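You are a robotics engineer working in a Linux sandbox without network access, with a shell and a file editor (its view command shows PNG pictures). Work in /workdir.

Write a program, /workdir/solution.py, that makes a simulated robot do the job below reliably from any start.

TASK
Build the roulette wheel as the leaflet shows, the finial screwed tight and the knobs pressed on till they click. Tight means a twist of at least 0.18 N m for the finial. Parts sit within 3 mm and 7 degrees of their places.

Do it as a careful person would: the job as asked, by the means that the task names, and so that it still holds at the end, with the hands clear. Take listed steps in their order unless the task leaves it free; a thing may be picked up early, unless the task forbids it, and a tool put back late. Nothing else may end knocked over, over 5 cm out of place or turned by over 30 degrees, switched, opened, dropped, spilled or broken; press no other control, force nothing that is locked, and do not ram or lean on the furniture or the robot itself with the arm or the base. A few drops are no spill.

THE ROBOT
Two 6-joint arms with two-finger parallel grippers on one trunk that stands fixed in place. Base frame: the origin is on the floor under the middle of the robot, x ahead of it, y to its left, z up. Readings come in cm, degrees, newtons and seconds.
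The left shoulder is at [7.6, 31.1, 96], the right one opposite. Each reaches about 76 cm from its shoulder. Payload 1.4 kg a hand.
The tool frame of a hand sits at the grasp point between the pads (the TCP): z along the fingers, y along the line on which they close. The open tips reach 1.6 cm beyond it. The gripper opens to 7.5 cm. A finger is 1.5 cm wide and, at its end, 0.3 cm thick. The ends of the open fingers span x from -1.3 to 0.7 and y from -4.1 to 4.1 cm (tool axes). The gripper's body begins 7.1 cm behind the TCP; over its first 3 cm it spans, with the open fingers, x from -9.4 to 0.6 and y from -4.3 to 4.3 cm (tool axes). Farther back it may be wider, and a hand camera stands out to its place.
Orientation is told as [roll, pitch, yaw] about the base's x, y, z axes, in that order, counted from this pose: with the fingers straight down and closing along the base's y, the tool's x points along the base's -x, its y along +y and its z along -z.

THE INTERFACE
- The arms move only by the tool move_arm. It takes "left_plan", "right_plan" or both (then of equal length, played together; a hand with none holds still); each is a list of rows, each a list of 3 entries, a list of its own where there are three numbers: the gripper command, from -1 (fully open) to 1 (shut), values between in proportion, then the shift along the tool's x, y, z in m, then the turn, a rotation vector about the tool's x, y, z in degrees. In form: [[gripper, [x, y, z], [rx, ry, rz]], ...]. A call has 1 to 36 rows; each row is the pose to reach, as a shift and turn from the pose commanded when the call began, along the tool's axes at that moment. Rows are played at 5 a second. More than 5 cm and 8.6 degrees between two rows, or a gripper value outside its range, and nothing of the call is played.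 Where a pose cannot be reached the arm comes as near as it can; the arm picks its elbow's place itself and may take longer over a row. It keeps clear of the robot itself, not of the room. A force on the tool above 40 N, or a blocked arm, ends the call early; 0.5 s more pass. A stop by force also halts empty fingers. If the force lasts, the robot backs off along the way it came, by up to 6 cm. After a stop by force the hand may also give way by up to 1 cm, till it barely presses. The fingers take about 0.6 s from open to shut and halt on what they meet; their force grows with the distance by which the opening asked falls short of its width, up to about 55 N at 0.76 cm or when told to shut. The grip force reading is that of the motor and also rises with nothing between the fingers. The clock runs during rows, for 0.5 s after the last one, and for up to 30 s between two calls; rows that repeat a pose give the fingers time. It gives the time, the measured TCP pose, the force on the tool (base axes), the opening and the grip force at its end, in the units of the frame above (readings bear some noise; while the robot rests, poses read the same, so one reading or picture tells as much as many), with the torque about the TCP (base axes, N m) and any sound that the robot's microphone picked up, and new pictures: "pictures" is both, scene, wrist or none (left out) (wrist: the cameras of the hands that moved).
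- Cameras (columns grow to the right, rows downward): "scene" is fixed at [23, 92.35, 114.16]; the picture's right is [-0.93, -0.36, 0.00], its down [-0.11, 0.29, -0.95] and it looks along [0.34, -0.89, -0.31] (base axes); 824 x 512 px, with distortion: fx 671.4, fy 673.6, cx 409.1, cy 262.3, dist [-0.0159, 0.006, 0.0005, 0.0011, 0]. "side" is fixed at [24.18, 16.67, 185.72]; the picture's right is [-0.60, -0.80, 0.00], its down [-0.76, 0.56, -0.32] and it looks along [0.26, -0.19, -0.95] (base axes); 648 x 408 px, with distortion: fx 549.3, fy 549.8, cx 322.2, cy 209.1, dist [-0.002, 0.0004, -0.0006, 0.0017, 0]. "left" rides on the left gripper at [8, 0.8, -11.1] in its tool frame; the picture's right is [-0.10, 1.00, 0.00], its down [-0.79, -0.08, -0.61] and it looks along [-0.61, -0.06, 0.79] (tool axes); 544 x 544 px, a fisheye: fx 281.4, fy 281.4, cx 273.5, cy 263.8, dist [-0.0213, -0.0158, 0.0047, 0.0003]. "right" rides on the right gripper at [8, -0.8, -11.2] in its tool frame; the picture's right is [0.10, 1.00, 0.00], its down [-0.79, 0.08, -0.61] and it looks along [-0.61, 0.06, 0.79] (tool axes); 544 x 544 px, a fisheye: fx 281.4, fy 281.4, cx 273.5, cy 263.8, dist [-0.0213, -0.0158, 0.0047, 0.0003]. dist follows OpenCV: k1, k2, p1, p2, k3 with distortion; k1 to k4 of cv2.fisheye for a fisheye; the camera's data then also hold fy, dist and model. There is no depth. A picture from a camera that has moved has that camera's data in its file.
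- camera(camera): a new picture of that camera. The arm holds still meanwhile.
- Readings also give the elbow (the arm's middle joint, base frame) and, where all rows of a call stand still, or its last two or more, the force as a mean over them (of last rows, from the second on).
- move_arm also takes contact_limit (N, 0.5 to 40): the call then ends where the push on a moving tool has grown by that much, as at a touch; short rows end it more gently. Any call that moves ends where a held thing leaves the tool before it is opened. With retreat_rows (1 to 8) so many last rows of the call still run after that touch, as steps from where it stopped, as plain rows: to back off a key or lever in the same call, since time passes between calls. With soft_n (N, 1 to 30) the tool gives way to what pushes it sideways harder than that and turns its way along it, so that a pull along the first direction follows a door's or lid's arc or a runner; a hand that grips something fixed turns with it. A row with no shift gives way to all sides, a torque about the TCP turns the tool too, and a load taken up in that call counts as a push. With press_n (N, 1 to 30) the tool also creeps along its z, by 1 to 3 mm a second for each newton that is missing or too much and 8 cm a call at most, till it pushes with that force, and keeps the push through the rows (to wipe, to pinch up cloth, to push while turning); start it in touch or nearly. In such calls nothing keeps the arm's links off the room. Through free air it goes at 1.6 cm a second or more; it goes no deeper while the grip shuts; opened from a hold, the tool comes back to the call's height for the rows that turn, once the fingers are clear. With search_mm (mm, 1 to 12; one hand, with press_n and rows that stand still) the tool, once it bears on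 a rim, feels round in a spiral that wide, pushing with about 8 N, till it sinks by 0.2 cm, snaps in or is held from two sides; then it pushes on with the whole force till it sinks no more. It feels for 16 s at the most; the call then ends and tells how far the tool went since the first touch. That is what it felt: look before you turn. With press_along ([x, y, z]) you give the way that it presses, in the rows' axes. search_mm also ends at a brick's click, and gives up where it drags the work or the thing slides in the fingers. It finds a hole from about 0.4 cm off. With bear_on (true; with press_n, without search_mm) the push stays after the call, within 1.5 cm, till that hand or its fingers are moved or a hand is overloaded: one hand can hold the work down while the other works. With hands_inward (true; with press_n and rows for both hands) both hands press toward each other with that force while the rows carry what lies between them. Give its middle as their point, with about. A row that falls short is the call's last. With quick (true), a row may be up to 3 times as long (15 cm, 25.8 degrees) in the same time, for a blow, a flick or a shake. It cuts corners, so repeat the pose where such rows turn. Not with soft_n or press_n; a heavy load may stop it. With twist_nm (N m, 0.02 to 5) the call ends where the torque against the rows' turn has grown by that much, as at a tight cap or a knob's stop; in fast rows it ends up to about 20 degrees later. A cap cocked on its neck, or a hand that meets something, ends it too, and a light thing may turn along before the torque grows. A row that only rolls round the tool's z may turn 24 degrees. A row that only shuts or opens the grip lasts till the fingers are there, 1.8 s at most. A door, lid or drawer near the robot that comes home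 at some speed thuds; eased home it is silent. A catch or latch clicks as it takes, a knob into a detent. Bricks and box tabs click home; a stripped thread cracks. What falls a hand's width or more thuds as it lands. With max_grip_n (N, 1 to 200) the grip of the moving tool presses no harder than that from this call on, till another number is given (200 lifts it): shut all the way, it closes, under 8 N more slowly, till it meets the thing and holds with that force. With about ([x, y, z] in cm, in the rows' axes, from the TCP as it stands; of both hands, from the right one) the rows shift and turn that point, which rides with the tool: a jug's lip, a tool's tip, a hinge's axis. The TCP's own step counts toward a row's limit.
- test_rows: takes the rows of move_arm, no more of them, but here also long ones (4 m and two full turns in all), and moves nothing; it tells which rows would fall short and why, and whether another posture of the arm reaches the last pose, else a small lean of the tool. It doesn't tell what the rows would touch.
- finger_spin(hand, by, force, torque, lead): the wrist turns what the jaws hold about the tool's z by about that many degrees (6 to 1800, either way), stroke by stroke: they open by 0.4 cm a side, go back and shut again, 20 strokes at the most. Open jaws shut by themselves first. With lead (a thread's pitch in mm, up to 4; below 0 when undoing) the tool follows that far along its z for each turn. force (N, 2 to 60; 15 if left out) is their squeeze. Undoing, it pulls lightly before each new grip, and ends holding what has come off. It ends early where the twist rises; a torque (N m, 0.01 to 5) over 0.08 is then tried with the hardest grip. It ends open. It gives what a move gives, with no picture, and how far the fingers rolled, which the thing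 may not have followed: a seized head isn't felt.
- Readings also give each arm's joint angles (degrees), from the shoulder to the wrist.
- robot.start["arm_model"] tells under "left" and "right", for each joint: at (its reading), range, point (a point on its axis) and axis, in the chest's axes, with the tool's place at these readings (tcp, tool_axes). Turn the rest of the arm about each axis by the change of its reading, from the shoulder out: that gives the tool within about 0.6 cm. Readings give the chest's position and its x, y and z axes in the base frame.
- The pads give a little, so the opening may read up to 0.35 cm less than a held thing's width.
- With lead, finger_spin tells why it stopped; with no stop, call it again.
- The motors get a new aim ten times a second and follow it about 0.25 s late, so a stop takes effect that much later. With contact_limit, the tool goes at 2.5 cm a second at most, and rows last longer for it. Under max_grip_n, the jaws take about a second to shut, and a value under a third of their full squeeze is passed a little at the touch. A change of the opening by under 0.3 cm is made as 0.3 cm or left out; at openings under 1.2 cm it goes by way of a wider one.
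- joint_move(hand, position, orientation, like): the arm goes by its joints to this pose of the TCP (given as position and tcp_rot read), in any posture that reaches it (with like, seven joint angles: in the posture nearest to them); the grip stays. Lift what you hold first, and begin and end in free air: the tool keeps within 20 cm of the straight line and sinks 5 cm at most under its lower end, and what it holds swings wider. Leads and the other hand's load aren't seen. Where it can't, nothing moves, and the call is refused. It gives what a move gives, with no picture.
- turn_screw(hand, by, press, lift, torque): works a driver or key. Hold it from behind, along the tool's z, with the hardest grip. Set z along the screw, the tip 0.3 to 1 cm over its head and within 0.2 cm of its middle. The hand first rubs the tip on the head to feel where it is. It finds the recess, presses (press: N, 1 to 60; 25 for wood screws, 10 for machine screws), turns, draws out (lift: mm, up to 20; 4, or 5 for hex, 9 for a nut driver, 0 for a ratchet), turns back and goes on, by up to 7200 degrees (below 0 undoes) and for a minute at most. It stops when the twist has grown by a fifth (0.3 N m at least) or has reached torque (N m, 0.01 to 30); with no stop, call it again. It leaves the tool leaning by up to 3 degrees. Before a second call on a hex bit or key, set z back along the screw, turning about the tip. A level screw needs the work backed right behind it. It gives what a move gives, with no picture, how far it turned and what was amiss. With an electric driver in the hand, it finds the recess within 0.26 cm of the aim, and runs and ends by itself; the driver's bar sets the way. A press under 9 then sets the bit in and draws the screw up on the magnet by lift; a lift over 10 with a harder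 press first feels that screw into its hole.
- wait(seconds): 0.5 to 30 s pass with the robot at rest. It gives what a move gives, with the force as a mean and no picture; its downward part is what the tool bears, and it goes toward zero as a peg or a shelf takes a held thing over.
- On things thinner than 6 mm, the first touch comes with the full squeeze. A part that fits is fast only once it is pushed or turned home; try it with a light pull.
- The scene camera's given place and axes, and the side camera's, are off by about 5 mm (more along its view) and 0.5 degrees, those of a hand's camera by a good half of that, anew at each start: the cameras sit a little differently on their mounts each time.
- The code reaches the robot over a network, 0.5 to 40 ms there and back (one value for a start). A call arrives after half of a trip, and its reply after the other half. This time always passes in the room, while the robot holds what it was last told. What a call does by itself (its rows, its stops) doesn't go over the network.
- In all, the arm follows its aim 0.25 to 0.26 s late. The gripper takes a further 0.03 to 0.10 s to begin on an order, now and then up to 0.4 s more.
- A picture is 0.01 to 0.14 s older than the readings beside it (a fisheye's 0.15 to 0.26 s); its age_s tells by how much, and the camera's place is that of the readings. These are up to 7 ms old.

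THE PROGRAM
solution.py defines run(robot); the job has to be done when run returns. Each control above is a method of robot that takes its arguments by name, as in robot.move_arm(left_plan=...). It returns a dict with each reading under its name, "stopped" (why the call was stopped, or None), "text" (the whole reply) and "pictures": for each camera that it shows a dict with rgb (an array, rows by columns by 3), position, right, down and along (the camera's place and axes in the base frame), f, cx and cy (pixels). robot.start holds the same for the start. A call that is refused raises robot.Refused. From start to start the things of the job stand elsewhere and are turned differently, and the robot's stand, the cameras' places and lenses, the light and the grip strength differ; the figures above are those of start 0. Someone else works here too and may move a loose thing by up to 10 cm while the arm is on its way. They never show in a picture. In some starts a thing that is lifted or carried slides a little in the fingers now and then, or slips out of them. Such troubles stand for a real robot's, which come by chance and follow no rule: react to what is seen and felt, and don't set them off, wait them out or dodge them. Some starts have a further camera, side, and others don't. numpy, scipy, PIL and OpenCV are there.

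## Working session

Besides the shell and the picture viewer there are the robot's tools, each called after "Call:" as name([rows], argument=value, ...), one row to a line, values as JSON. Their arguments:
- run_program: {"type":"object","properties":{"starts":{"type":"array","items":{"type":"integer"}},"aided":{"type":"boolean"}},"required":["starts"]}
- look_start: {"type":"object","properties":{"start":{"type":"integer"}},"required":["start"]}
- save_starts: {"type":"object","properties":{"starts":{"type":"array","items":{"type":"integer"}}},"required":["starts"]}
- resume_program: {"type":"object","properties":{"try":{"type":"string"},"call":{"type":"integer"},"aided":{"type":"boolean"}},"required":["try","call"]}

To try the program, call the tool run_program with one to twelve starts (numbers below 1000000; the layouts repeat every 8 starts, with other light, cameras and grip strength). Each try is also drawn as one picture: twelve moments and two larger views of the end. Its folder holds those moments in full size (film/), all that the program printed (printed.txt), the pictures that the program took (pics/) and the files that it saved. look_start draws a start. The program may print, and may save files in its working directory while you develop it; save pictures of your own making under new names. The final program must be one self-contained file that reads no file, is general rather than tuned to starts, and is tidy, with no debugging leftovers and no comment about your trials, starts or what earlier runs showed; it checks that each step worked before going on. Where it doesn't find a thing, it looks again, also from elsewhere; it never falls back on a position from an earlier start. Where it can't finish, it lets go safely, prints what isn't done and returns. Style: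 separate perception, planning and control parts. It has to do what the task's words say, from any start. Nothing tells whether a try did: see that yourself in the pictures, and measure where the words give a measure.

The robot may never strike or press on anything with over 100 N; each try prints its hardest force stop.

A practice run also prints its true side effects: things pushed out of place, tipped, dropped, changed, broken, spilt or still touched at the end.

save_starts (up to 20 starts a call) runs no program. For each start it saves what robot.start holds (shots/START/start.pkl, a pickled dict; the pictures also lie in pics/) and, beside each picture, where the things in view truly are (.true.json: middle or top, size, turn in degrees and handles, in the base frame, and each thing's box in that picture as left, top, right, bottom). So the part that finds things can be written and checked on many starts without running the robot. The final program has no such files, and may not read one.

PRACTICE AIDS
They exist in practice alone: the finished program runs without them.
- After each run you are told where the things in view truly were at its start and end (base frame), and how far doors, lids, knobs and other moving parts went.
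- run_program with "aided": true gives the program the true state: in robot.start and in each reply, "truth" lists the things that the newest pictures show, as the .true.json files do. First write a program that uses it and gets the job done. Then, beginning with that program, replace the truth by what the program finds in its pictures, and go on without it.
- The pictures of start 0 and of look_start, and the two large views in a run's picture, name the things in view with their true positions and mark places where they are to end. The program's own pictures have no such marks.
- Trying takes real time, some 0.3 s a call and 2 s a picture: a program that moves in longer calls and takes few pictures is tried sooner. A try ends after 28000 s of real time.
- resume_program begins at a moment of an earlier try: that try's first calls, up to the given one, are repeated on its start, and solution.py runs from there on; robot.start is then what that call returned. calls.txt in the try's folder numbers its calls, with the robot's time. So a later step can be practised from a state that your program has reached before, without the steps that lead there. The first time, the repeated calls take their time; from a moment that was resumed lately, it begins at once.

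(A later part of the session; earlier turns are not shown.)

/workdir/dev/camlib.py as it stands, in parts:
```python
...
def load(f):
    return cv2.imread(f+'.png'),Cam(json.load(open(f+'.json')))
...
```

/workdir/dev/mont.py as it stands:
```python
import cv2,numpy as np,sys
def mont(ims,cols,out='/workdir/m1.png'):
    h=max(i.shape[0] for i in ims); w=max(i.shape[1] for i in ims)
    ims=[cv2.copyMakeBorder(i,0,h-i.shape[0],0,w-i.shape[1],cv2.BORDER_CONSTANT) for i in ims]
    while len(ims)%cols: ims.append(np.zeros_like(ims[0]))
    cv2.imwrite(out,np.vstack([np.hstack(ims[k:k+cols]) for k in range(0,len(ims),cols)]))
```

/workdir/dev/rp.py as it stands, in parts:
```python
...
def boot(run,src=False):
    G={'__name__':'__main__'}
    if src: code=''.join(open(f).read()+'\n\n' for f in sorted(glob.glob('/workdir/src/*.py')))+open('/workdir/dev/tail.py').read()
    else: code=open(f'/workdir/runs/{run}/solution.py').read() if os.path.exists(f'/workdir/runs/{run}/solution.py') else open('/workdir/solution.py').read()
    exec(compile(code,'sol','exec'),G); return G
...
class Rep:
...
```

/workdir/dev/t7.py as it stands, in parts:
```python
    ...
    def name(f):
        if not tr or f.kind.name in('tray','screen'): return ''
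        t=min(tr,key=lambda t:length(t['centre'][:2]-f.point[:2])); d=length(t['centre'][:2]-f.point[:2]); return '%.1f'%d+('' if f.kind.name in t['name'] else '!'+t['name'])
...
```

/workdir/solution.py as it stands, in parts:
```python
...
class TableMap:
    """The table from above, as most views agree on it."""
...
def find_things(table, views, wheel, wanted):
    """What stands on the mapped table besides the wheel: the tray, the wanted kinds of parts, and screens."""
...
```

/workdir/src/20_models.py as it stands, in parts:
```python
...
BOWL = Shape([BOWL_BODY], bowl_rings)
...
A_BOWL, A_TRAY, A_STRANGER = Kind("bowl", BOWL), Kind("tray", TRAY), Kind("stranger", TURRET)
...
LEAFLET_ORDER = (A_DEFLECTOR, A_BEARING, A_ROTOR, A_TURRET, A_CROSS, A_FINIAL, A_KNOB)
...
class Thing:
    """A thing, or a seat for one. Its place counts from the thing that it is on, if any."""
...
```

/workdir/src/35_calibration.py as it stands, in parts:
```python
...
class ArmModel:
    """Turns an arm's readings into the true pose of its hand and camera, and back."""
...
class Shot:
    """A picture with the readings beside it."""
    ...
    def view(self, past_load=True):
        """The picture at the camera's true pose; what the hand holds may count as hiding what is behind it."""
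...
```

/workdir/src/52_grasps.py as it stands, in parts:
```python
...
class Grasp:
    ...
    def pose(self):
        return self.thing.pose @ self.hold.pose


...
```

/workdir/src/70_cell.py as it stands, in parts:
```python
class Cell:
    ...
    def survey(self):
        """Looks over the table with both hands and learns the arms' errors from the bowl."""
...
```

```bash
cd /workdir; cat src/70_* src/80_* src/85_*
```

```text
class Cell:
    """The two arms, how they get about, and how they look round."""

    def __init__(self, robot):
        self.link, self.world = Link(robot), World()
        self.arms = [Arm(self.link, side) for side in SIDES]
        self.arms[0].other, self.arms[1].other = self.arms[::-1]
        self.surveys = 0

    def travel(self, arm, pose, floor=0.0):
        space, arm.lag = Space(self.world, arm, floor=floor, margin=0.3), 0.3 * arm.lag
        path = space.route(arm.hand, pose, max(arm.gap, arm.opening), arm.grip)
        arm.follow(path, 3.0 if arm.grip else 4.5)

    def go(self, arm, pose, opening=None, floor=0.0, within=0.6):
        """Brings a hand to a pose, with the other arm out of the way, and opens it there as wanted."""
        self.park(arm.other, floor)
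        self.travel(arm, pose, floor)
        arm.opening = arm.opening if opening is None else opening
        arm.settle(pose, within, within)

    def park(self, arm, floor=0.0):
        if not arm.parked:
            lean = np.clip(hand_lean(arm.hand) if arm.grip else 0, 5 * DEG, 40 * DEG)
            self.travel(arm, parking_pose(arm.model.base, lean), floor)
            arm.parked = True

    def rise(self, arm, height):
        arm.settle(Space(self.world, arm).highest(arm.hand, height), 0.6, 0.6)

    def shots_from(self, arm, poses, floor=0.0, openings=(OPEN, 5.5, 3.5)):
        """Takes a picture at each of some poses that the hand can get to."""
        for pose, opening in zip(poses, itertools.cycle(openings)):
            try:
                self.go(arm, pose, opening, floor, within=np.inf)
            except Trouble as trouble:
                note("no shot", trouble)
                continue
            yield arm.shoot()

    def overview(self):
        self.surveys += 1
        return [shot for arm in self.arms if not arm.grip
                for shot in self.shots_from(arm, survey_poses(arm.model.base, self.surveys - 1))]

    def survey(self):
        """Looks over the table with both hands and learns the arms' errors from the bowl."""
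        for arm in sorted(self.arms, key=lambda arm: abs(arm.hand[1, 3])):
            self.park(arm)
        shots, sightings = [], []
        while not sightings:
            if self.surveys == 3:
                raise Trouble("the bowl is nowhere to be seen")
            shots = self.overview()
            for arm in self.arms:
                arm.model.sight_fingers([shot for shot in shots if shot.model is arm.model])
            sightings = list(filter(None, map(sight_bowl, shots)))
        self.learn(shots, sightings)
        for arm in self.arms:
            poses = calibration_poses(Space(self.world, arm, floor=11), self.world.bowl.pose, 6)
            for shot in self.shots_from(arm, poses, floor=11):
                shots.append(shot)
                sightings += filter(None, [sight_bowl(shot, self.world.bowl.pose)])
        if self.learn(shots, sightings) > 1:
            self.world.take_stock(self.overview())

    def learn(self, shots, sightings):
        """Sets up the arms' models and the world anew; gives the number of places where the bowl has stood."""
        result, world = calibrate_allowing_a_move(sightings), self.world
        for model, errors in result.errors.items():
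            model.errors = errors
        world.bowl = Thing(A_BOWL, result.bowls[-1])
        world.height, world.things = world.bowl.point[2], [world.bowl]
        note("learn", len(sightings), result.cost, np.round(result.misfits, 1), world.bowl.point, yaw_of(world.bowl.pose) / DEG, len(result.bowls))
        for arm in self.arms:
            arm.model.cloth = cloth_colour([shot.view() for shot in shots if shot.model is arm.model], world.bowl.pose)
        world.take_stock(shots)
        return len(result.bowls)

    def find_bowl(self, shots):
        """Takes the bowl's pose from the first of some shots that shows it well; gives False if none does."""
        bowl = self.world.bowl
        for shot in shots:
            sighting = sight_bowl(shot, bowl.pose, self.world.filled(A_DEFLECTOR))
            if sighting and length(sighting.bowl[:3, 3] - carry(shot.view().hand, shot.model.mount[:3, 3])) < 48:
                note("bowl", step_between(bowl.pose, sighting.bowl) / np.repeat([1, DEG], 3))
                bowl.place = upright((*sighting.bowl[:2, 3], self.world.height), yaw_of(sighting.bowl))
                return True
        return False

    def seek_bowl(self):
        """Looks for the bowl from above its last place, with a free hand, and then from farther off."""
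        for arm in sorted(self.arms, key=lambda arm: length(self.world.bowl.point - arm.model.base)):
            if not arm.grip:
                poses = calibration_poses(Space(self.world, arm, floor=13), self.world.bowl.pose, 3)
                if self.find_bowl(self.shots_from(arm, poses + survey_poses(arm.model.base, 0), floor=13)):
                    return
        raise Trouble("the bowl is nowhere to be seen")
class Fitter:
    """Takes parts and puts them down or into their seats, checking each step."""

    RUBS = ((0.1, 0.3, 1.0), (0.3, 0.5, 1.0), (0.5, 0.7, 1.0), (0.7, 0.2, 2.0), (0.3, 0.9, 3.0))
    PROBES = ((0.07, 0), (0.22, 0), (-0.1, 0), (0.07, 0.17), (0.07, -0.17))

    def __init__(self, cell):
        self.cell, self.world = cell, cell.world

    def look(self, arm, *trackers, yaws=(0.0,)):
        """Takes a picture, and finds in it what the hand holds and the tracked things."""
        shot = arm.shoot()
        if arm.grip:
            if not arm.grip.update(shot.view(past_load=False)):
                raise Trouble(f"the {arm.grip.kind.name} sits askew in the fingers")
            shot.load = (arm.grip.kind.shape, arm.grip.pose)
        view = shot.view()
        for tracker in trackers:
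            if not tracker.update(view, yaws):
                raise Missing(tracker.thing)
            tracker.thing.found_at(tracker.pose)
        return view

    def approach(self, grasp):
        """Brings the open hand round a loose part, looking as it comes down."""
        arm, part = grasp.arm, grasp.thing
        space = Space(self.world, arm, part, without=[part], margin=0)
        tracker = Tracker(self.world, part, spread(0.7, 0.3, (3 if part.fallen else 0.4) * DEG, 4 * DEG))
        if behind_plate(arm.model, raised(grasp.pose, 3), part.point):
            for pose in close_poses(Space(self.world, arm), part, 2):
                self.cell.go(arm, pose, OPEN)
                self.look(arm, tracker)
        self.cell.go(arm, space.highest(grasp.pose, 5), grasp.hold.opening)
        if part.on:
            view = self.look(arm, Tracker(self.world, part.on, tracker.doubt))
            tracker = Tracker(self.world, part, spread(0.2, 0.15, 0.6 * DEG, 3 * DEG))
            if not tracker.update(view):
                raise Missing(part)
            part.found_at(tracker.pose)
        else:
            self.look(arm, tracker)
        if not tracker.sightings:
            raise Missing(part)
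        arm.settle(space.highest(grasp.pose, min(part.kind.height - part.kind.tip_height, 2) + 0.5), 0.25, 0.4)
        self.look(arm, tracker)
        arm.settle(grasp.pose)
        self.look(arm, tracker)

    def take(self, grasp):
        """Closes the hand on a loose part and lifts it; a grip that is not as it should be is taken anew."""
        arm, part, kind, hold = grasp.arm, grasp.thing, grasp.thing.kind, grasp.hold
        for allowed in (0.3, 0.4, 0.6):
            self.approach(grasp)
            arm.set_grip(0)
            note("closed", kind.name, arm.gap, step_between(grasp.pose, arm.hand)[:3])
            if abs(arm.gap - kind.gap + kind.width - hold.width) < 0.3 and abs(arm.hand[2, 3] - grasp.pose[2, 3]) < allowed:
                break
            arm.set_grip(hold.opening)
        else:
            self.cell.rise(arm, 3)
            raise Missing(part)
        held = inverse(arm.hand) @ part.pose
        held[1, 3] = 0
        self.world.things.remove(part)
        arm.grip = Grip(kind, hold.width, held, held, part)
        self.cell.rise(arm, 2)
        self.look(arm)

    def let_go(self, arm, thing):
        """Opens the hand, leaving a thing behind, and draws back a little."""
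        opening, arm.grip = arm.grip.width + 1.4, None
        self.world.things.append(thing)
        arm.relax()
        arm.set_grip(opening)
        self.cell.rise(arm, min(thing.kind.height - thing.kind.tip_height, 2) + 1)

    @staticmethod
    def hand_for(grasp, place):
        """The hand's pose that has its part, as it truly sits in the fingers, at a place."""
        hold = inverse(grasp.arm.grip.pose)
        turn = wrapped(hand_yaw(grasp.hold.pose) - hand_yaw(hold))
        if grasp.thing.kind is A_DEFLECTOR and grasp.thing.on:
            turn = round(turn / math.pi) * math.pi
        return place @ upright((0, 0, 0), turn) @ hold

    def put(self, grasp):
        if grasp.thing.on is None:
            self.set_down(grasp)
        else:
            self.seat(grasp)

    def set_down(self, grasp):
        """Puts the held part on the table."""
        arm, place = grasp.arm, grasp.thing
        self.cell.go(arm, raised(self.hand_for(grasp, place.pose), 2))
        arm.grip.update(arm.shoot().view(past_load=False))
        pose = self.hand_for(grasp, place.pose)
        arm.settle(raised(pose, 0.9), 0.2, 0.3)
        arm.feel(line_between(raised(pose, 0.9), raised(pose, -0.6), 0.17), 0, place.point)
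        left_at = arm.hand @ arm.grip.pose
        note("set down", place.kind.name, step_between(place.pose, left_at)[:3], tilt_of(left_at) / DEG)
        self.let_go(arm, Thing(place.kind, left_at if place.fallen else upright(left_at[:3, 3], yaw_of(left_at))))

    def seat(self, grasp):
        """Lowers the held part into its seat, lets go, and sees that it sits there."""
        arm, seat, kind = grasp.arm, grasp.thing, grasp.thing.kind
        spins = np.array([0, -8, 8, -16, 16] if kind is A_KNOB else [0]) * DEG
        tracker = Tracker(self.world, seat.on, spread(0.5, 0.3, 0.4 * DEG, (4 if kind is A_KNOB else 2) * DEG))

        def hand():
            mouth = tracker.pose @ raised(seat.place, kind.entry)
            return self.hand_for(grasp, upright(mouth[:3, 3] - kind.entry * UP, yaw_of(mouth)))

        self.cell.go(arm, Space(self.world, arm).highest(hand(), kind.entry + (3.3 if kind is A_DEFLECTOR else 2.2)))
        self.look(arm, tracker, yaws=spins)
        for ahead, aside in self.PROBES if kind is A_KNOB else [(0, 0)]:
            arm.settle(raised(hand(), kind.entry + 0.7), 0.15, 0.3)
            self.look(arm, tracker, yaws=spins)
            pose = self.enter(arm, shifted(hand(), rot_z(hand_yaw(hand())) @ (ahead, aside, 0)), kind)
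            if pose is not None:
                break
            tracker.doubt = tracker.doubt + spread(0.05, 0.05, 0.2 * DEG, 4 * DEG)
        else:
            raise Trouble(f"the {kind.name} does not go into its seat")
        if kind is A_KNOB:
            self.click_on(arm, pose, seat)
        elif kind is A_FINIAL:
            self.start_thread(arm, pose, seat)
        yaw = yaw_of(arm.hand @ arm.grip.pose) - yaw_of(seat.on.pose)
        part = Thing(kind, seat.place if kind is A_DEFLECTOR else upright(seat.place[:3, 3], yaw), seat.on)
        self.let_go(arm, part)
        if kind is not A_KNOB:
            self.confirm(arm, part, tracker)

    def enter(self, arm, pose, kind):
        """Feels the held part down to a pose; where it stands on a rim or jams, it is rubbed round till it sinks.

        Gives the pose at which it went in, or None.
        """
        point, rubs = (pose @ arm.grip.pose)[:3, 3], list(self.RUBS[:1] if kind is A_KNOB else self.RUBS)
        arm.settle(raised(pose, kind.entry + 0.45), 0.1, 0.3)
        arm.feel(line_between(raised(pose, kind.entry + 0.45), raised(pose, kind.entry - 0.5), 0.12), 0, point)
        before = np.inf
        while (height := arm.hand[2, 3] - pose[2, 3]) > 0.27:
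            note("enter", kind.name, height, arm.hand[:2, 3] - pose[:2, 3], len(rubs))
            if height < kind.entry - 0.6:
                pose = shifted(pose, (arm.hand[:3, 3] - pose[:3, 3]) * (1, 1, 0))
            if height < min(before - 0.25, kind.entry - 0.3):
                arm.feel(line_between(raised(pose, height), raised(pose, max(height - 1.5, -0.1)), 0.17), 1.0, point)
            elif rubs:
                first, last, push = rubs.pop(0)
                arm.feel(spiral(raised(pose, height - 0.2), first, last), push, point)
            elif height < (0.35 if kind is A_KNOB else 0.5):
                break
            else:
                return None
            before = height
        note("entered", kind.name, height, arm.hand[:2, 3] - pose[:2, 3], len(rubs))
        return shifted(pose, (arm.hand[:3, 3] - pose[:3, 3]) * (1, 1, 0))

    def click_on(self, arm, pose, seat):
        """Presses the held knob on till it clicks, going with the rotor as that tips."""
        link, rotor = self.cell.link, seat.on.on
        strength, link.sounds = arm.model.strength(pose, seat.point), ""
        for force, share in zip((3, 6, 9, 13, 16, 19, 22, 25), (0, 0.45, 1, 1, 1, 1, 1, 1)):
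            if "snap" not in link.sounds and force < strength + 3:
                tipped = rotor_tipped(rotor, seat.point, share * ROTOR_PLAY)
                arm.press(tipped @ pose, -min(force, strength) * tipped[:3, 2], carry(tipped, seat.point))
                note("press", force, strength, step_between(pose, arm.hand) / np.repeat([1, DEG], 3), link.sounds)
        arm.press(tipped @ pose, -3 * UP, seat.point)
        arm.press(pose, 0 * UP, seat.point)
        if "snap" not in link.sounds:
            raise Trouble("a knob does not click on")

    def start_thread(self, arm, pose, seat):
        """Gives the finial its first part of a turn before it is let go."""
        space = Space(self.world, arm, seat)
        poses = [swung(raised(pose, -0.35), seat.point, -turn * DEG) for turn in range(6, 121, 6)]
        poses = list(itertools.takewhile(lambda pose: space.room(raised(pose, 0.35), 3.8, reserve=4 * DEG) > 0, poses))
        arm.play([arm.aim_for(pose) for pose in poses + poses[-1:] * 2])

    def confirm(self, arm, part, tracker):
        """Sees that a part that has been let go sits in its seat; if that is in doubt, it has to be sought."""
        view = arm.shoot().view()
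        tracker.doubt = tracker.doubt + spread(0.1, 0.1, 0.3 * DEG, 0.5 * DEG)
        tracker.update(view)
        expected = tracker.pose @ part.place
        match = locate(view, part.kind.shape, expected, spread(0.1, 0.3, 3 * DEG, 3 * DEG), self.world.blockers(part))
        step = step_between(expected, match.pose)
        note("confirm", part.kind.name, match.score, match.share, step / np.repeat([1, DEG], 3))
        if match.score < 0.65 or length(step[:3]) > 0.5 or length(step[3:5]) > 7 * DEG:
            self.world.things.remove(part)
            raise Missing(Thing(part.kind, part.pose), "does not seem to sit in its seat")
class Turner:
    """Turns the finial, the rotor by it, and the bowl by its rim."""

    def __init__(self, cell, fitter):
        self.cell, self.world, self.fitter = cell, cell.world, fitter
        self.idle_twist, self.tries = 0.0, 0

    def surround(self, arm, finial, yaw, lean, tipped=np.eye(4)):
        """Brings the open hand round the finial; gives a function from the hand's yaw to its pose there."""
        tracker = Tracker(self.world, finial, spread(0.4, 0.3, 0.8 * DEG, 1 * DEG), tipped @ finial.pose)

        def hand(yaw):
            return frame(tracker.pose[:3, 3], tipped[:3, :3]) @ grasp_pose(A_FINIAL, np.eye(4), yaw, lean)

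        space = Space(self.world, arm)
        self.cell.travel(arm, space.highest(hand(yaw), 4.5))
        arm.opening = A_FINIAL.opening + 0.4
        for rise in (4, 1.6, 0):
            arm.settle(space.highest(hand(yaw), rise), 0.12 + 0.1 * rise, 0.15 + 0.1 * rise)
            if not tracker.update(arm.shoot().view()):
                raise Missing(finial)
        return hand, tracker

    @staticmethod
    def grip_finial(arm):
        arm.set_grip(0)
        if abs(arm.gap - A_FINIAL.gap) > 0.3:
            raise Trouble("the fingers have missed the finial")

    def run_down(self, finial):
        """Screws the finial down stroke by stroke, until it must be seated and the rotor turns with it."""
        stroke = plan_stroke(self.world, self.cell.arms, finial, 130 * DEG)
        arm, ends, twists = stroke.arm, [], []
        note("stroke", arm.side, stroke.lean / DEG, stroke.first / DEG, stroke.last / DEG)
        self.cell.park(arm.other)
        hand, tracker = self.surround(arm, finial, stroke.last, stroke.lean)
        for yaw in (stroke.last, stroke.first):
            arm.follow([hand(between) for between in np.linspace(hand_yaw(arm.hand), yaw, 30)], 2)
            arm.settle(hand(yaw))
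            tracker.doubt = tracker.doubt + spread(0.12, 0.04, 0.3 * DEG, 0.1 * DEG)
            tracker.update(arm.shoot().view())
            ends.append(np.r_[yaw, tracker.pose[:3, 3]])
        finial.found_at(tracker.pose)
        steps = np.linspace(ends[1], ends[0], 2 + int(stroke.span / (7.5 * DEG)))
        start = finial.place[2, 3]

        def aims(rows, push=0.0):
            height = finial.place[2, 3] - start - push
            return [arm.aim_for(grasp_pose(A_FINIAL, frame(row[1:] + height * UP), row[0], stroke.lean)) for row in rows]

        turns = (start - FINIAL_TIGHT) / THREAD_PITCH + 1.3
        for _ in range(math.ceil(turns * 2 * math.pi / stroke.span)):
            self.grip_finial(arm)
            arm.play(aims([*steps, steps[-1]], push=0.3))
            twists.append(arm.twist)
            note("stroke", arm.twist, arm.gap, step_between(hand(stroke.last), arm.hand) / np.repeat([1, DEG], 3))
            lowest = max(FINIAL_TIGHT, finial.place[2, 3] - THREAD_PITCH * stroke.span / (2 * math.pi))
            finial.place = raised(finial.place, lowest - finial.place[2, 3])
            arm.play(aims(steps[-1:]))
            arm.set_grip(A_FINIAL.opening)
            arm.play(aims([*steps[::-1], steps[0]]))
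        self.idle_twist = max(0.0, float(np.median(twists)))
        self.cell.rise(arm, 4)

    def tighten(self, finial):
        """Tightens the finial while the other hand holds the rotor down on the bowl."""
        stroke = plan_stroke(self.world, self.cell.arms, finial, 100 * DEG)
        brakes, self.tries = plan_brakes(self.world, stroke, finial), self.tries + 1
        if not brakes:
            raise Trouble("the other hand cannot hold the rotor")
        brake = brakes[3 * (self.tries - 1) % len(brakes)]
        worker, helper, rotor = stroke.arm, stroke.arm.other, finial.on
        self.cell.go(helper, raised(brake.pose, 3), 0)
        seen = Tracker(self.world, rotor, spread(0.6, 0.3, 0.4 * DEG, 1 * DEG))
        if not seen.update(helper.shoot().view()):
            raise Missing(rotor)
        shift = seen.pose[:3, 3] - rotor.point
        pose, point, tipped = shifted(brake.pose, shift), brake.point + shift, rotor_tipped(rotor, brake.point)
        helper.settle(raised(pose, 0.7), 0.2, 0.3)
        forces = np.linspace(0, min(brake.strength, 14), 5)
        for force in forces[1:]:
            helper.press(raised(pose, -0.4), -force * UP, point)
        note("braking", forces[-1], step_between(pose, helper.hand) / np.repeat([1, DEG], 3))
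        try:
            self.world.finial_tight = self.twist_home(finial, brake.stroke, tipped)
            self.cell.rise(worker, 4)
        finally:
            for force in forces[2::-1]:
                helper.press(pose, -force * UP, point)
        self.cell.park(worker)
        self.cell.rise(helper, 3)
        if not self.world.finial_tight:
            raise Trouble("the finial does not come tight")

    def twist_home(self, finial, stroke, tipped):
        """Turns in small steps until the twist is well above what is asked; gives False if it never is."""
        arm, yaws = stroke.arm, np.arange(stroke.first, stroke.last - 0.01, -5 * DEG)
        hand, _ = self.surround(arm, finial, stroke.first, stroke.lean, tipped)
        for _ in range(12):
            arm.settle(hand(stroke.first))
            self.grip_finial(arm)
            twists = [0.0]
            for yaw in yaws[1:]:
                arm.play([arm.aim_for(hand(yaw))] * 3)
                twists.append(arm.twist - self.idle_twist)
                if min(twists[-2:]) > 0.28 or twists[-1] > 0.42:
                    break
            note("twists", self.idle_twist, np.array(twists))
            arm.relax()
            arm.set_grip(A_FINIAL.opening + 0.4)
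            if sorted(twists)[-2] > 0.24 or twists[-1] > 0.42:
                return True
            arm.follow([hand(back) for back in yaws[::-1]], 2)
        return False

    def spin(self, finial, angle):
        """Spins the rotor clockwise by its tight finial."""
        stroke = plan_stroke(self.world, self.cell.arms, finial, angle)
        arm, cross = stroke.arm, self.world.fitted(A_CROSS)[0]
        note("spin", arm.side, angle / DEG, stroke.span / DEG, stroke.lean / DEG)
        self.cell.park(arm.other)
        hand, _ = self.surround(arm, finial, stroke.first, stroke.lean)
        self.grip_finial(arm)
        arm.follow([hand(yaw) for yaw in np.linspace(stroke.first, stroke.last, 30)], 2)
        arm.set_grip(A_FINIAL.opening)
        cross.place = swung(cross.place, cross.place[:3, 3], -stroke.span)
        self.cell.rise(arm, 4)

    def find_cross(self):
        """Sees how the cross, with the knobs that it has so far, is turned."""
        cross, shape = self.world.fitted(A_CROSS)[0], cross_with_knobs(self.world.filled(A_KNOB))
        arm = min(self.cell.arms, key=lambda arm: length(cross.point - arm.model.base))
        doubt, blockers = spread(0.4, 0.3, 0.5 * DEG, 30 * DEG), as_blockers(self.world.fitted(A_FINIAL), 0.05)
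        for pose in close_poses(Space(self.world, arm), cross, 4):
            self.cell.go(arm, pose, OPEN)
            view = arm.shoot().view()
            matches = [locate(view, shape, swung(cross.pose, cross.point, quarter * DEG), doubt, blockers,
                              np.arange(-45, 45, 5) * DEG) for quarter in (0, 90, 180, 270)]
            match = max(matches, key=lambda match: match.score + 0.04 * (match is matches[0]))
            note("cross", np.array([m.score for m in matches]), step_between(cross.pose, match.pose) / np.repeat([1, DEG], 3))
            if match.score > 0.72:
                cross.found_at(match.pose)
                return
        raise Missing(self.world.bowl)

    def shift_bowl(self, shift):
        """Takes the bowl by its rim and slides it."""
        arm, bowl = shift.arm, self.world.bowl
        note("shift", arm.side, shift.bearing / DEG, shift.way, step_between(bowl.pose, shift.goal) / np.repeat([1, DEG], 3))
        tracker = Tracker(self.world, bowl, spread(0.5, 0.3, 0.4 * DEG, 2 * DEG))
        self.cell.go(arm, raised(rim_pose(bowl.pose, shift.bearing, shift.way), 3), RIM_OPENING)
        self.fitter.look(arm, tracker)
        pose = rim_pose(bowl.pose, shift.bearing, shift.way)
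        hold = inverse(bowl.pose) @ pose
        arm.settle(pose, 0.25, 0.25)
        arm.set_grip(0)
        if not 1.5 < arm.gap < 2.5:
            raise Trouble("the fingers have missed the bowl's rim")
        goal = shifted(shift.goal, (bowl.point[2] - shift.goal[2, 3]) * UP)
        arm.follow([place @ hold for place in line_between(bowl.pose, goal, 0.5, 2 * DEG)], 0.8)
        arm.relax()
        arm.set_grip(RIM_OPENING)
        moved = arm.hand @ inverse(hold)
        bowl.place = upright((*moved[:2, 3], self.world.height), yaw_of(moved))
        self.cell.rise(arm, 4)
        self.cell.seek_bowl()
```

```bash
cd /workdir; cat dev/tail.py dev/extra1.py dev/rp.py dev/sk.py dev/t16.py dev/w.sh dev/ed.py dev/lib.py; ls runs | tail -8; ls runs/045_start130; du -sh runs; df -h . | tail -1
```

```text
# ---------------- dev harness ----------------
import pickle, os, time, traceback, copy, sys, glob
np.set_printoptions(precision=2,suppress=True,linewidth=200)
LOG=[]; T0=time.time(); BASE=[0]; SHOTLOG=[]
def note(*a,quiet=False):
    s=' '.join(('%.2f'%x if isinstance(x,float) else str(x)) for x in a)
    with open('quiet.txt' if quiet else 'notes.txt','a') as f: f.write('[%d %.0fs] '%(BASE[0]+len(LOG),time.time()-T0)+s+'\n')
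def where(): return ' <'.join('%s:%d'%(f.name,f.lineno) for f in traceback.extract_tb(sys.exc_info()[2])[::-1][:5])
class Recorder:
    def __init__(s,robot): s._r=robot; s.start=robot.start; s.Refused=robot.Refused
    def __getattr__(s,name):
        if name.startswith('_'): raise AttributeError(name)
        f=getattr(s._r,name)
        def call(**kw):
            try: rep=f(**kw)
            except s.Refused as e: note('REFUSED',e); raise
            keep={k:v for k,v in rep.items() if k not in('scene','side','left','right')}
            LOG.append(name)
            with open('log.pkl','ab') as g: pickle.dump((name,kw,keep),g)
            if rep.get('stopped'): note('STOPPED',name,rep['stopped'])
            if rep.get('heard'): note('HEARD',rep['heard'])
            for l in rep['text'].split('\n'):
                if 'out of reach' in l: note('SHORT',l[:200])
            return rep
        return call
def named():
    N={id(v):k for k,v in globals().items() if isinstance(v,(Shape,Lathe,Convex,Kind)) or (isinstance(v,type) and v.__module__==__name__)}
    return N
def mark(job):
    N=named()
    class Pick(pickle.Pickler):
        def persistent_id(s,o): return 'robot' if isinstance(o,Recorder) else N.get(id(o))
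    n=BASE[0]+len(LOG); T=job.world.table; keep=T.points; T.points=None
    with open('ck_%d.pkl'%n,'wb') as f: Pick(f).dump(job)
    T.points=keep
def restore(path,robot):
    class U(pickle.Unpickler):
        def persistent_load(s,k): return robot if k=='robot' else globals()[k]
    job=U(open(path,'rb')).load(); T=job.world.table; T.points=T.place(np.dstack(np.meshgrid(*map(np.arange,T.SIZE)))); return job
real_run=run
def run(robot):
    r=Recorder(robot); pickle.dump(robot.start,open('log.pkl','wb'))
    try:
        if robot.start.get('time',0)>0.5 and RESUME:
            t=robot.start['time']; path=[p for p in RESUME if abs(restore('../'+p,r).cell.link.reply['time']-t)<1.5 or len(RESUME)==1][0]
            job=restore('../'+path,r); BASE[0]=int(path.split('_')[-1][:-4]); keep=Job
            globals()['Job']=lambda robot:job; job.MOST_SETBACKS=job.setbacks+MORE
            if 'main' in globals(): return main(job)
        else: Job.MOST_SETBACKS=MORE
        real_run(r); note('END')
    except Exception: note(traceback.format_exc()); print(traceback.format_exc()[-600:])
RESUME=[]; MORE=10
def keep_dev(world,views,point,kind):
    N=named()
    class Pick(pickle.Pickler):
        def persistent_id(s,o): return N.get(id(o))
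    V=[copy.copy(v) for v in views]
    for v in V:
        for k in ('tones','edge_maps','oddness'): v.__dict__.pop(k,None)
    T=world.table; keep=T.points; T.points=None
    with open('seek_%d.pkl'%(BASE[0]+len(LOG)),'wb') as f: Pick(f).dump((world,V,point,kind))
    T.points=keep
def drops(plan):
    """plan: {kind name: [fraction of the carry, or None, for each carry of that kind]}"""
    real=Cell.travel; done=[]
    def travel(self,arm,pose,floor=0.0):
        g=arm.grip
        if g and not any(g is d for d in done) and not g.home.fallen and plan.get(g.kind.name):
            done.append(g); f=plan[g.kind.name].pop(0)
            if f is not None:
                path=Space(self.world,arm,floor=floor,margin=0.3).route(arm.hand,pose,arm.gap,g)
                d=np.cumsum([length(b[:3,3]-a[:3,3]) for a,b in zip([arm.hand]+path,path)]); k=max(1,int(np.searchsorted(d,f*d[-1])))
                arm.follow(path[:k],3.0); note('DROP',g.kind.name,f,(arm.hand@g.pose)[:3,3])
                arm.opening=arm.gap+0.8; arm.grip=None; arm.follow(path[k:k+3] or path[-1:],3.0); arm.set_grip(0)
                raise Missing(Thing(g.kind,arm.hand@g.pose),'was dropped on purpose')
        return real(self,arm,pose,floor)
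    Cell.travel=travel
MORE=14
PLANS={2:{'deflector':[0.5,None,0.1,None,0.7,None,0.85]},
 4:{'deflector':[0.35,None,0.7,None,0.93,None,0.55]},
 0:{'deflector':[0.8,None,0.25,None,0.6]},
 1:{'bearing':[0.5,0.9],'turret':[0.4],'knob':[0.4]},
 3:{'bearing':[0.8],'turret':[0.85],'finial':[0.4],'knob':[0.85]},
 5:{'rotor':[0.3],'cross':[0.35],'finial':[0.85],'knob':[0.3,None,0.7]}}
drops(PLANS.get(int(os.getcwd().split('start')[-1])%8,{}) if 'runs/' in os.getcwd() else {})
"""offline replay helper: J=replay(run,ck) -> job with a Replay robot, using that run's solution.py"""
import sys,os,pickle,glob,time,traceback
import numpy as np
def boot(run,src=False):
    G={'__name__':'__main__'}
    if src: code=''.join(open(f).read()+'\n\n' for f in sorted(glob.glob('/workdir/src/*.py')))+open('/workdir/dev/tail.py').read()
    else: code=open(f'/workdir/runs/{run}/solution.py').read() if os.path.exists(f'/workdir/runs/{run}/solution.py') else open('/workdir/solution.py').read()
    exec(compile(code,'sol','exec'),G); return G
def log_of(run):
    f=open(f'/workdir/runs/{run}/log.pkl','rb'); first=pickle.load(f); L=[]
    while True:
        try: L.append(pickle.load(f))
        except Exception: return first,L
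class End(Exception): pass
class Rep:
    class Refused(Exception): pass
    def __init__(s,run,at=0,stop=10**9): s.start,s.log=log_of(run); s.i=at; s.stop=stop
    def __getattr__(s,name):
        if name.startswith('_'): raise AttributeError(name)
        def call(**kw):
            if s.i>=min(len(s.log),s.stop) or s.log[s.i][0]!=name: raise End((s.i,name))
            s.i+=1; return s.log[s.i-1][2]
        return call
def replay(run,ck,stop=10**9,src=False,base=0):
    G=boot(run,src); r=Rep(run,ck-base,stop-base); G['note']=lambda *a,quiet=False:quiet or print('[%d]'%(r.i+base),*[('%.2f'%x if isinstance(x,float) else x) for x in a]); G['mark']=lambda j:0
    job=G['restore'](f'/workdir/runs/{run}/ck_{ck}.pkl',r); job.MOST_SETBACKS=99
    return G,job,r
exec(open('lib.py').read())
def load_seek(name):
    r,n=name.split('_')[-2:]; run=([x for x in name.split('_')[:-2]] or ['045'])[0]
    class U(pickle.Unpickler):
        def persistent_load(s,k): return globals()[k]
    W,V,p,k=U(open(f'/workdir/runs/{run}_start{r}/seek_{n}.pkl','rb')).load(); return W,V,p,k
exec(open('sk.py').read())
rows=[]
for name in sys.argv[1:]:
    W,V,p,k=load_seek(name); g=Ground(W,p); g.spots(V)
    ims=[(255*(sample(v.rgb,v.project(g.points))[:,:,::-1]/255.)**.7).astype(np.uint8) for v in V[:4]]
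    ims+=[0*ims[0]]*(4-len(ims))+[cv2.cvtColor((g.odd*255).astype(np.uint8),cv2.COLOR_GRAY2BGR)]
    rows.append(cv2.resize(np.hstack(ims),None,fx=2.2,fy=2.2,interpolation=cv2.INTER_CUBIC))
cv2.imwrite('../m1.png',np.vstack(rows))
w () 
{ 
    awk -v a=$2 -v b=$3 '{n=substr($1,2)+0; if(n>=a&&n<=b)print}' runs/$1/notes.txt | grep -v -E "\] (spot|large|hole)" | cut -c1-170
}
def sub(p,a,b):
    import glob
    p=glob.glob('/workdir/src/'+p+'*')[0]; s=open(p).read(); assert s.count(a)==1,(p,s.count(a),a); open(p,'w').write(s.replace(a,b))
"""loads src modules into one namespace for dev scripts"""
import glob,os,pickle,sys,time
for _f in sorted(glob.glob('/workdir/src/*.py')): exec(compile(open(_f).read(),_f,'exec'),globals())
np.set_printoptions(precision=2,suppress=True,linewidth=200)
from mont import mont
def crop(view,P,r,size=400,matches=(),gamma=0.7):
    u=view.project(np.array(P,float)); h=2*r*281/length(view.eye-P); s=size/h
    M=np.array([[s,0,size/2-s*u[0]],[0,s,size/2-s*u[1]]])
    im=cv2.warpAffine((255*(view.rgb[:,:,::-1]/255.)**gamma).astype(np.uint8),M,(size,size),flags=cv2.INTER_CUBIC)
    for m in matches:
        if m.outline is None: continue
        px=view.project(carry(m.pose,m.outline.rows[:,:3])) @M[:,:2].T+M[:,2]
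        for p,w in zip(px,m.weights): cv2.circle(im,tuple(np.round(p*8).astype(int)),12,(0,0,255) if w>.4 else (255,0,0),-1,cv2.LINE_AA,3)
        cv2.putText(im,'%.2f'%m.score,(2,14),0,.5,(255,255,255))
    return im
BASES={'left':np.array([6,30,96.]),'right':np.array([6,-30,96.])}
def read_pose_(rep,side): return frame(rep[side+'_position'],Rotation.from_euler('xyz',rep[side+'_tcp_rot'],degrees=True).as_matrix()@HAND_DOWN)
def cam_pose_(pic):
    u,_,vt=np.linalg.svd(np.array([pic['right'],pic['down'],pic['along']],float).T); return frame(pic['position'],u@vt)
def logpics(run,tag=None): return [e for e in pickle.load(open(f'/workdir/runs/{run}/log.pkl','rb')) if e['kind']=='pic' and (tag is None or e['tag']==tag)]
import traceback
def note(*a,quiet=False): print(*a)
def load_ck(run,name,robot=None):
    class U(pickle.Unpickler):
        def persistent_load(s,k): return robot if k=='robot' else globals()[k]
    return U(open(f'/workdir/runs/{run}/ck_{name}.pkl','rb')).load()
def load_log(run):
    f=open(f'/workdir/runs/{run}/log.pkl','rb'); first=pickle.load(f)
    if not isinstance(first,dict): return first
    L=[]
    while True:
        try: L.append(pickle.load(f))
        except Exception: return first,L
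class ReplayEnd(Exception): pass
class Replay:
    class Refused(Exception): pass
    def __init__(s,run,at=0):
        s.start,s.log=load_log(run); s.i=at
    def __getattr__(s,name):
        if name.startswith('_'): raise AttributeError(name)
        def call(**kw):
            if s.i>=len(s.log) or s.log[s.i][0]!=name: raise ReplayEnd((s.i,name))
            s.i+=1; return s.log[s.i-1][2]
        return call
import json
KINDS={'bowl':A_BOWL,'bearing':A_BEARING,'rotor':A_ROTOR,'turret':A_TURRET,'cross':A_CROSS,'deflector':A_DEFLECTOR,'finial':A_FINIAL,'knob':A_KNOB}
def tpose(t): return upright([*t['centre'][:2],t['foot_top_z'][0]],t['yaw']*DEG)
def true_things(k):
    seen={}
    for f in glob.glob(f'/workdir/shots/{k}/pics/*.true.json')+glob.glob(f'/workdir/shots/{k}/*.true.json'):
        j=json.load(open(f)); j=j if isinstance(j,list) else [v for v in j.values() if isinstance(v,list)][0]
        for t in j: seen[(t['name'],tuple(t['centre']))]=t
    T=[Thing(KINDS[t['name'].split()[-1]],tpose(t)) for t in seen.values()]
    d=[t.pose for t in T if t.kind is A_DEFLECTOR]; m=np.mean([p[:3,3] for p in d],0); m[2]=74
    return T+[Thing(A_TRAY,upright(m,yaw_of(d[0])))]
def ideal(side): return ArmModel(BASES[side],frame((8,.8 if side=='left' else -.8,-11.1)),None)
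def load_survey(r):
    d=pickle.load(open('/workdir/dev/surveys.pkl','rb'))[r]; M=[]
    for b,m,e in d['models']: M.append(ArmModel(b,m,d['shots'][0][1])); M[-1].errors=e
    shots=[Shot(M[k],p,j,g) for k,p,j,g in d['shots']]
    for m in M: m.cloth=cloth_colour([s.view() for s in shots if s.model is m],d['bowl'])
    return M,shots,d['bowl']
044_start128
044_start129
045_start130
045_start131
045_start132
045_start133
045_start136
045_start137
calls.txt
ck_100.pkl
ck_102.pkl
ck_104.pkl
ck_106.pkl
ck_108.pkl
ck_110.pkl
ck_112.pkl
ck_114.pkl
ck_116.pkl
ck_118.pkl
ck_71.pkl
ck_94.pkl
ck_96.pkl
ck_98.pkl
film
film.png
log.pkl
notes.txt
pics
printed.txt
quiet.txt
seek_85.pkl
seek_94.pkl
solution.py
8.0G	runs
/dev/vda        252G  9.9G   72G  13% /
```

```bash
cd /workdir; grep -v -E "\] (see|held|settle)" runs/045_start130/notes.txt | cut -c1-200 | head -70; cat dev/mem.py
```

```text
[33 41s] learn 7 38.70 [0.5 0.4 2.8 2.4 2.  1.9 4.5] [ 34.05 -31.29  74.89] -2.41 1
[33 42s] large rotor 0.90 [ 41.75 -61.  ]
[33 43s] large tray 0.96 [ 23.5 -59.5]
[33 43s] large cross 0.97 [44.   -7.75]
[33 43s] spot [28.5 -8.5] 4 [ 8.05 10.04  6.6   2.42 -0.35] [ 0.98  0.99  1.    1.   -0.01]
[33 43s] spot [19.   0.5] 3 [ 6.19  6.57  6.73  2.48 -0.09] [ 0.76  0.65  0.99  1.   -0.01]
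[33 43s] spot [17.25 -7.5 ] 3 [6.07 5.17 5.26 2.15 8.19] [0.75 0.55 0.79 0.87 0.28]
[33 43s] spot [ 27.25 -13.  ] 4 [ -2.05  -2.43  -0.48   2.2  -15.1 ] [-0.25 -0.23 -0.07  0.83 -0.5 ]
[33 43s] spot [24.75  8.75] 4 [ -3.38  -4.92  -0.92   2.16 -23.93] [-0.4  -0.45 -0.14  0.83 -0.8 ]
[33 43s] spot [ 44.   -81.25] 1 [ -6.86 -10.74  -7.03  -2.84 -25.89] [-0.92 -0.93 -0.92 -0.91 -0.93]
[33 43s] spot [82.  5.] 3 [ 5.95  9.21  6.3   2.74 19.74] [0.79 0.8  0.84 0.88 0.71]
[33 44s] spot [41.75  7.5 ] 4 [ -3.12  -5.16  -1.33   2.06 -19.97] [-0.37 -0.46 -0.19  0.76 -0.66]
[33 44s] spot [23.   -1.75] 4 [ -3.91  -4.67  -1.25   2.01 -20.42] [-0.47 -0.46 -0.19  0.85 -0.7 ]
[33 44s] spot [ 40.5  -70.75] 1 [6.41 3.7  4.72 2.83 2.44] [0.77 0.32 0.65 0.99 0.08]
[33 44s] stock [('rot', 41.3, -60.4), ('tra', 23.4, -58.9), ('cro', 43.9, -7.8), ('scr', 66.2, -38.8), ('tur', 28.5, -8.5), ('fin', 18.8, 0.7), ('kno', 27.1, -12.9), ('kno', 24.6, 8.5), ('kno', 41.7, 
[71 88s] learn 19 143.31 [4.3 2.7 3.9 2.  2.3 2.1 5.1 3.  1.4 1.1 2.2 2.3 2.7 1.7 3.1 4.5 1.2 2.7 1.9] [ 34.13 -31.48  74.21] -2.86 1
[71 89s] large rotor 0.35 [ 64.   -27.75]
[71 89s] large tray 0.43 [ 61.5  -28.75]
[71 89s] large cross 0.96 [44.25 -8.25]
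[71 90s] spot [28.75 -8.75] 4 [ 8.02 11.29  7.08  2.7   4.91] [0.95 0.99 0.99 1.   0.16]
[71 90s] spot [19.   0.5] 3 [6.1  6.47 6.73 2.5  1.65] [0.74 0.63 0.99 1.   0.05]
[71 90s] spot [83.    6.25] 4 [ 6.4   9.87  6.59  2.84 22.83] [0.89 0.88 0.89 0.9  0.84]
[71 90s] spot [81.  -4.5] 4 [ 4.17  7.85  5.44  2.48 17.34] [0.63 0.71 0.73 0.79 0.66]
[71 90s] spot [17.5 -8. ] 4 [ 6.51  8.41  5.61  2.1  15.8 ] [0.79 0.8  0.82 0.83 0.52]
[71 90s] spot [16.    7.25] 2 [ 5.86  7.11  4.98  1.94 14.88] [0.72 0.73 0.76 0.82 0.52]
[71 90s] spot [42.25  7.25] 4 [ -3.07  -5.15  -1.34   2.07 -21.23] [-0.36 -0.46 -0.19  0.76 -0.7 ]
[71 90s] spot [25.    8.75] 4 [ -3.37  -4.97  -0.96   2.16 -23.93] [-0.4  -0.46 -0.14  0.83 -0.8 ]
[71 90s] spot [23.25 -1.75] 4 [ -3.91  -4.7   -1.29   2.   -19.57] [-0.47 -0.46 -0.19  0.84 -0.67]
[71 90s] spot [ 27.25 -13.  ] 4 [ -1.96  -3.53  -0.84   2.14 -14.78] [-0.23 -0.31 -0.12  0.81 -0.47]
[71 90s] spot [ 61.5 -47. ] 4 [ 3.58  4.69  3.03  1.41 12.9 ] [0.45 0.41 0.41 0.47 0.44]
[71 90s] spot [ 59.25 -43.25] 4 [3.2  3.46 2.7  1.23 6.22] [0.39 0.3  0.37 0.42 0.2 ]
[71 91s] stock [('cro', 44.3, -8.2), ('scr', 64.8, -28.2), ('tur', 28.9, -8.6), ('fin', 19.1, 0.6), ('kno', 42.0, 7.1), ('kno', 25.0, 8.5), ('kno', 23.4, -1.9), ('kno', 27.4, -13.1), ('bea', 61.5, -47
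[71 91s] TROUBLE the deflector has not been seen fetch:2793 <advance:2787 <build:2769
[85 106s] marks [[42.38, -23.98, 78.01, 0.41], [26.88, -23.48, 78.01, 0.39], [34.63, -20.48, 78.01, 0.39], [33.63, -30.98, 75.31, 0.38], [25.88, -38.98, 78.01, 0.35]]
[94 116s] home deflector 0.68 [ 0.04  0.37 -0.25  3.12  0.97  1.62]
[94 119s] stray deflector [ 42.38 -23.98  78.01] [ 43.18 -23.47  78.5 ] [0.87 0.44 0.23] [0.67 0.67 0.69 0.64 0.67 0.6  0.69 0.7  0.75 0.75 0.71 0.8  0.74 0.72 0.77 0.9  0.7  0.71 0.79 0.72]
[94 119s] TROUBLE no arm can bring the deflector to its seat fetch:2801 <advance:2787 <build:2769
[96 121s] TROUBLE no arm can bring the deflector to its seat fetch:2801 <advance:2787 <build:2769
[98 123s] TROUBLE no arm can bring the deflector to its seat fetch:2801 <advance:2787 <build:2769
[100 124s] TROUBLE no arm can bring the deflector to its seat fetch:2801 <advance:2787 <build:2769
[102 126s] TROUBLE no arm can bring the deflector to its seat fetch:2801 <advance:2787 <build:2769
[104 127s] TROUBLE no arm can bring the deflector to its seat fetch:2801 <advance:2787 <build:2769
[106 129s] TROUBLE no arm can bring the deflector to its seat fetch:2801 <advance:2787 <build:2769
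[108 131s] TROUBLE no arm can bring the deflector to its seat fetch:2801 <advance:2787 <build:2769
[110 132s] TROUBLE no arm can bring the deflector to its seat fetch:2801 <advance:2787 <build:2769
[112 133s] TROUBLE no arm can bring the deflector to its seat fetch:2801 <advance:2787 <build:2769
[114 135s] TROUBLE no arm can bring the deflector to its seat fetch:2801 <advance:2787 <build:2769
[116 136s] TROUBLE no arm can bring the deflector to its seat fetch:2801 <advance:2787 <build:2769
[118 137s] SHORT right hand out of reach, approached as far as the arm can: row 2 (row 2: joint 4 at its end (1 is at the shoulder); short by 0.4 cm and 0.0 degrees)
[118 137s] TROUBLE the right arm was stopped: out of reach play:2163 <settle:2181 <rise:2240 <back_off:2860 <recover:2864
[120 138s] SHORT right hand out of reach, approached as far as the arm can: row 3 (row 3: joint 4 at its end (1 is at the shoulder); short by 0.8 cm and 2.0 degrees)
[120 138s] TROUBLE the right arm was stopped: out of reach play:2163 <settle:2181 <rise:2240 <back_off:2860 <recover:2864
[121 139s] END
from rp import *
import resource
run='044_start121'
G=boot(run,True); r=Rep(run,0,71); r.log=r.log[:72]
G['note']=lambda *a,quiet=False:0; G['mark']=lambda j:0
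import gc; gc.collect()
job=G['Job'](r); t=time.time()
try: job.cell.survey()
except End as e: print('end',e)
print('after',rss()-b,'peak',int(hwm())//1024-b,time.time()-t, len(job.world.things))
```

```bash
cd /workdir/dev; cat > t17.py <<'EOF'
"""replays the surveys of runs with the current src; saves shots for the finder tests"""
from rp import *
import cv2
out={}
for run in sys.argv[1:]:
    G=boot(run,False); r=Rep(run,0,200)
    G['note']=lambda *a,quiet=False:0; G['mark']=lambda j:0
    got=[]
    real=G['World'].take_stock
    def ts(self,shots):
        got.append((list(shots),self.bowl.pose.copy(),[(m.base,m.mount.copy(),m.errors.copy(),m.cloth.copy()) for m in [a.model for a in job.arms]]))
        real(self,shots)
    G['World'].take_stock=ts
    job=G['Job'](r)
    try: job.cell.survey()
    except Exception as e: print('end',repr(e))
    M=[a.model for a in job.arms]
    D=[dict(models=ms,bowl=b,shots=[(M.index(s.model),s.picture,s.joints,s.gap) for s in shots]) for shots,b,ms in got]
    pickle.dump(D,open(f'/workdir/dev/sv_{run}.pkl','wb')); print(run,[len(d['shots']) for d in D],r.i)
EOF
time python t17.py 045_start130 045_start131 045_start132; ls ../runs/044_start118 | head; ls -la surveys.pkl; python -c "
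import pickle;d=pickle.load(open('surveys.pkl','rb'));print(d.keys())"; cat t13.py
```

```text
045_start130 [10, 22] 71
045_start131 [10, 22] 71
045_start132 [10, 22] 71
log.pkl
notes.txt
pics
printed.txt
quiet.txt
solution.py
-rw-r--r-- 1 agent agent 156364573 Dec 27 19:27 surveys.pkl
dict_keys(['038_start104', '038_start105', '038_start106', '038_start109', '038_start110', '038_start111', '012_start18', '012_start24'])
exec(open('lib.py').read())
W=[k for k in LEAFLET_ORDER for _ in k.seats]
M,shots,B=load_survey('038_start105'); bowl=Thing(A_BOWL,B); ims=[]
print([(t.kind.name,t.point[:2]) for t in true_things(1) if t.kind is A_KNOB])
for mg in (1.2,0.5):
    V=[s.view() for s in shots]
    for v in V: v.blockers[1]=(PLATE,np.eye(4),mg)
    T=TableMap(V,B[2,3],[(BOWL,B,.5)]); F=find_things(T,[bowl],W); print([(f.kind.name,f.point[:2]) for f in F if f.kind is A_KNOB])
    im=cv2.cvtColor((T.odd*200).astype(np.uint8),cv2.COLOR_GRAY2BGR); im[~T.top,0]=90
    for f in F: cv2.putText(im,f.kind.name[:2],tuple(((f.pose[:2,3]-T.CORNER)/.25).astype(int).tolist()),0,.4,(0,0,255))
    ims.append(cv2.resize(im[300:560,:200],None,fx=2.5,fy=2.5))
cv2.imwrite('../m1.png',np.hstack(ims))
real	1m18.787s
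user	1m17.650s
sys	0m1.209s
```

```bash
cd /workdir/dev; cat > sv.py <<'EOF'
exec(open('lib.py').read())
def load_sv(run,which=-1):
    d=pickle.load(open(f'/workdir/dev/sv_{run}.pkl','rb'))[which]; M=[]
    for b,m,e,c in d['models']: M.append(ArmModel(b,m,d['shots'][0][1])); M[-1].errors=e; M[-1].cloth=c
    return M,[Shot(M[k],p,j,g) for k,p,j,g in d['shots']],d['bowl']
ALL=[k for k in LEAFLET_ORDER for _ in k.seats]
def draw_map(T,F):
    im=cv2.cvtColor((T.odd*200).astype(np.uint8),cv2.COLOR_GRAY2BGR); im[~T.top,0]=110
    for f in F: cv2.putText(im,f.kind.name[:2],tuple(((f.pose[:2,3]-T.CORNER)/.25).astype(int).tolist()),0,.4,(0,0,255))
    return im
EOF
cat > t18.py <<'EOF'
exec(open('sv.py').read())
note=lambda *a,**k:0
ims=[]
for run in sys.argv[1:]:
  for w in (0,-1):
    M,shots,B=load_sv(run,w); V=[s.view() for s in shots]; bowl=Thing(A_BOWL,B)
    T=TableMap(V,B[2,3],[(BOWL,B,.5)]); F=find_things(T,V,[bowl],ALL); ims.append(draw_map(T,F))
cv2.imwrite('../m1.png',np.hstack(ims))
EOF
python t18.py 045_start130 045_start131
(python t17.py 045_start133 045_start136 045_start137 $(cd ../runs; ls -d 043* 044*) > t17.out 2>&1 &)
```

```text
(no output)
```

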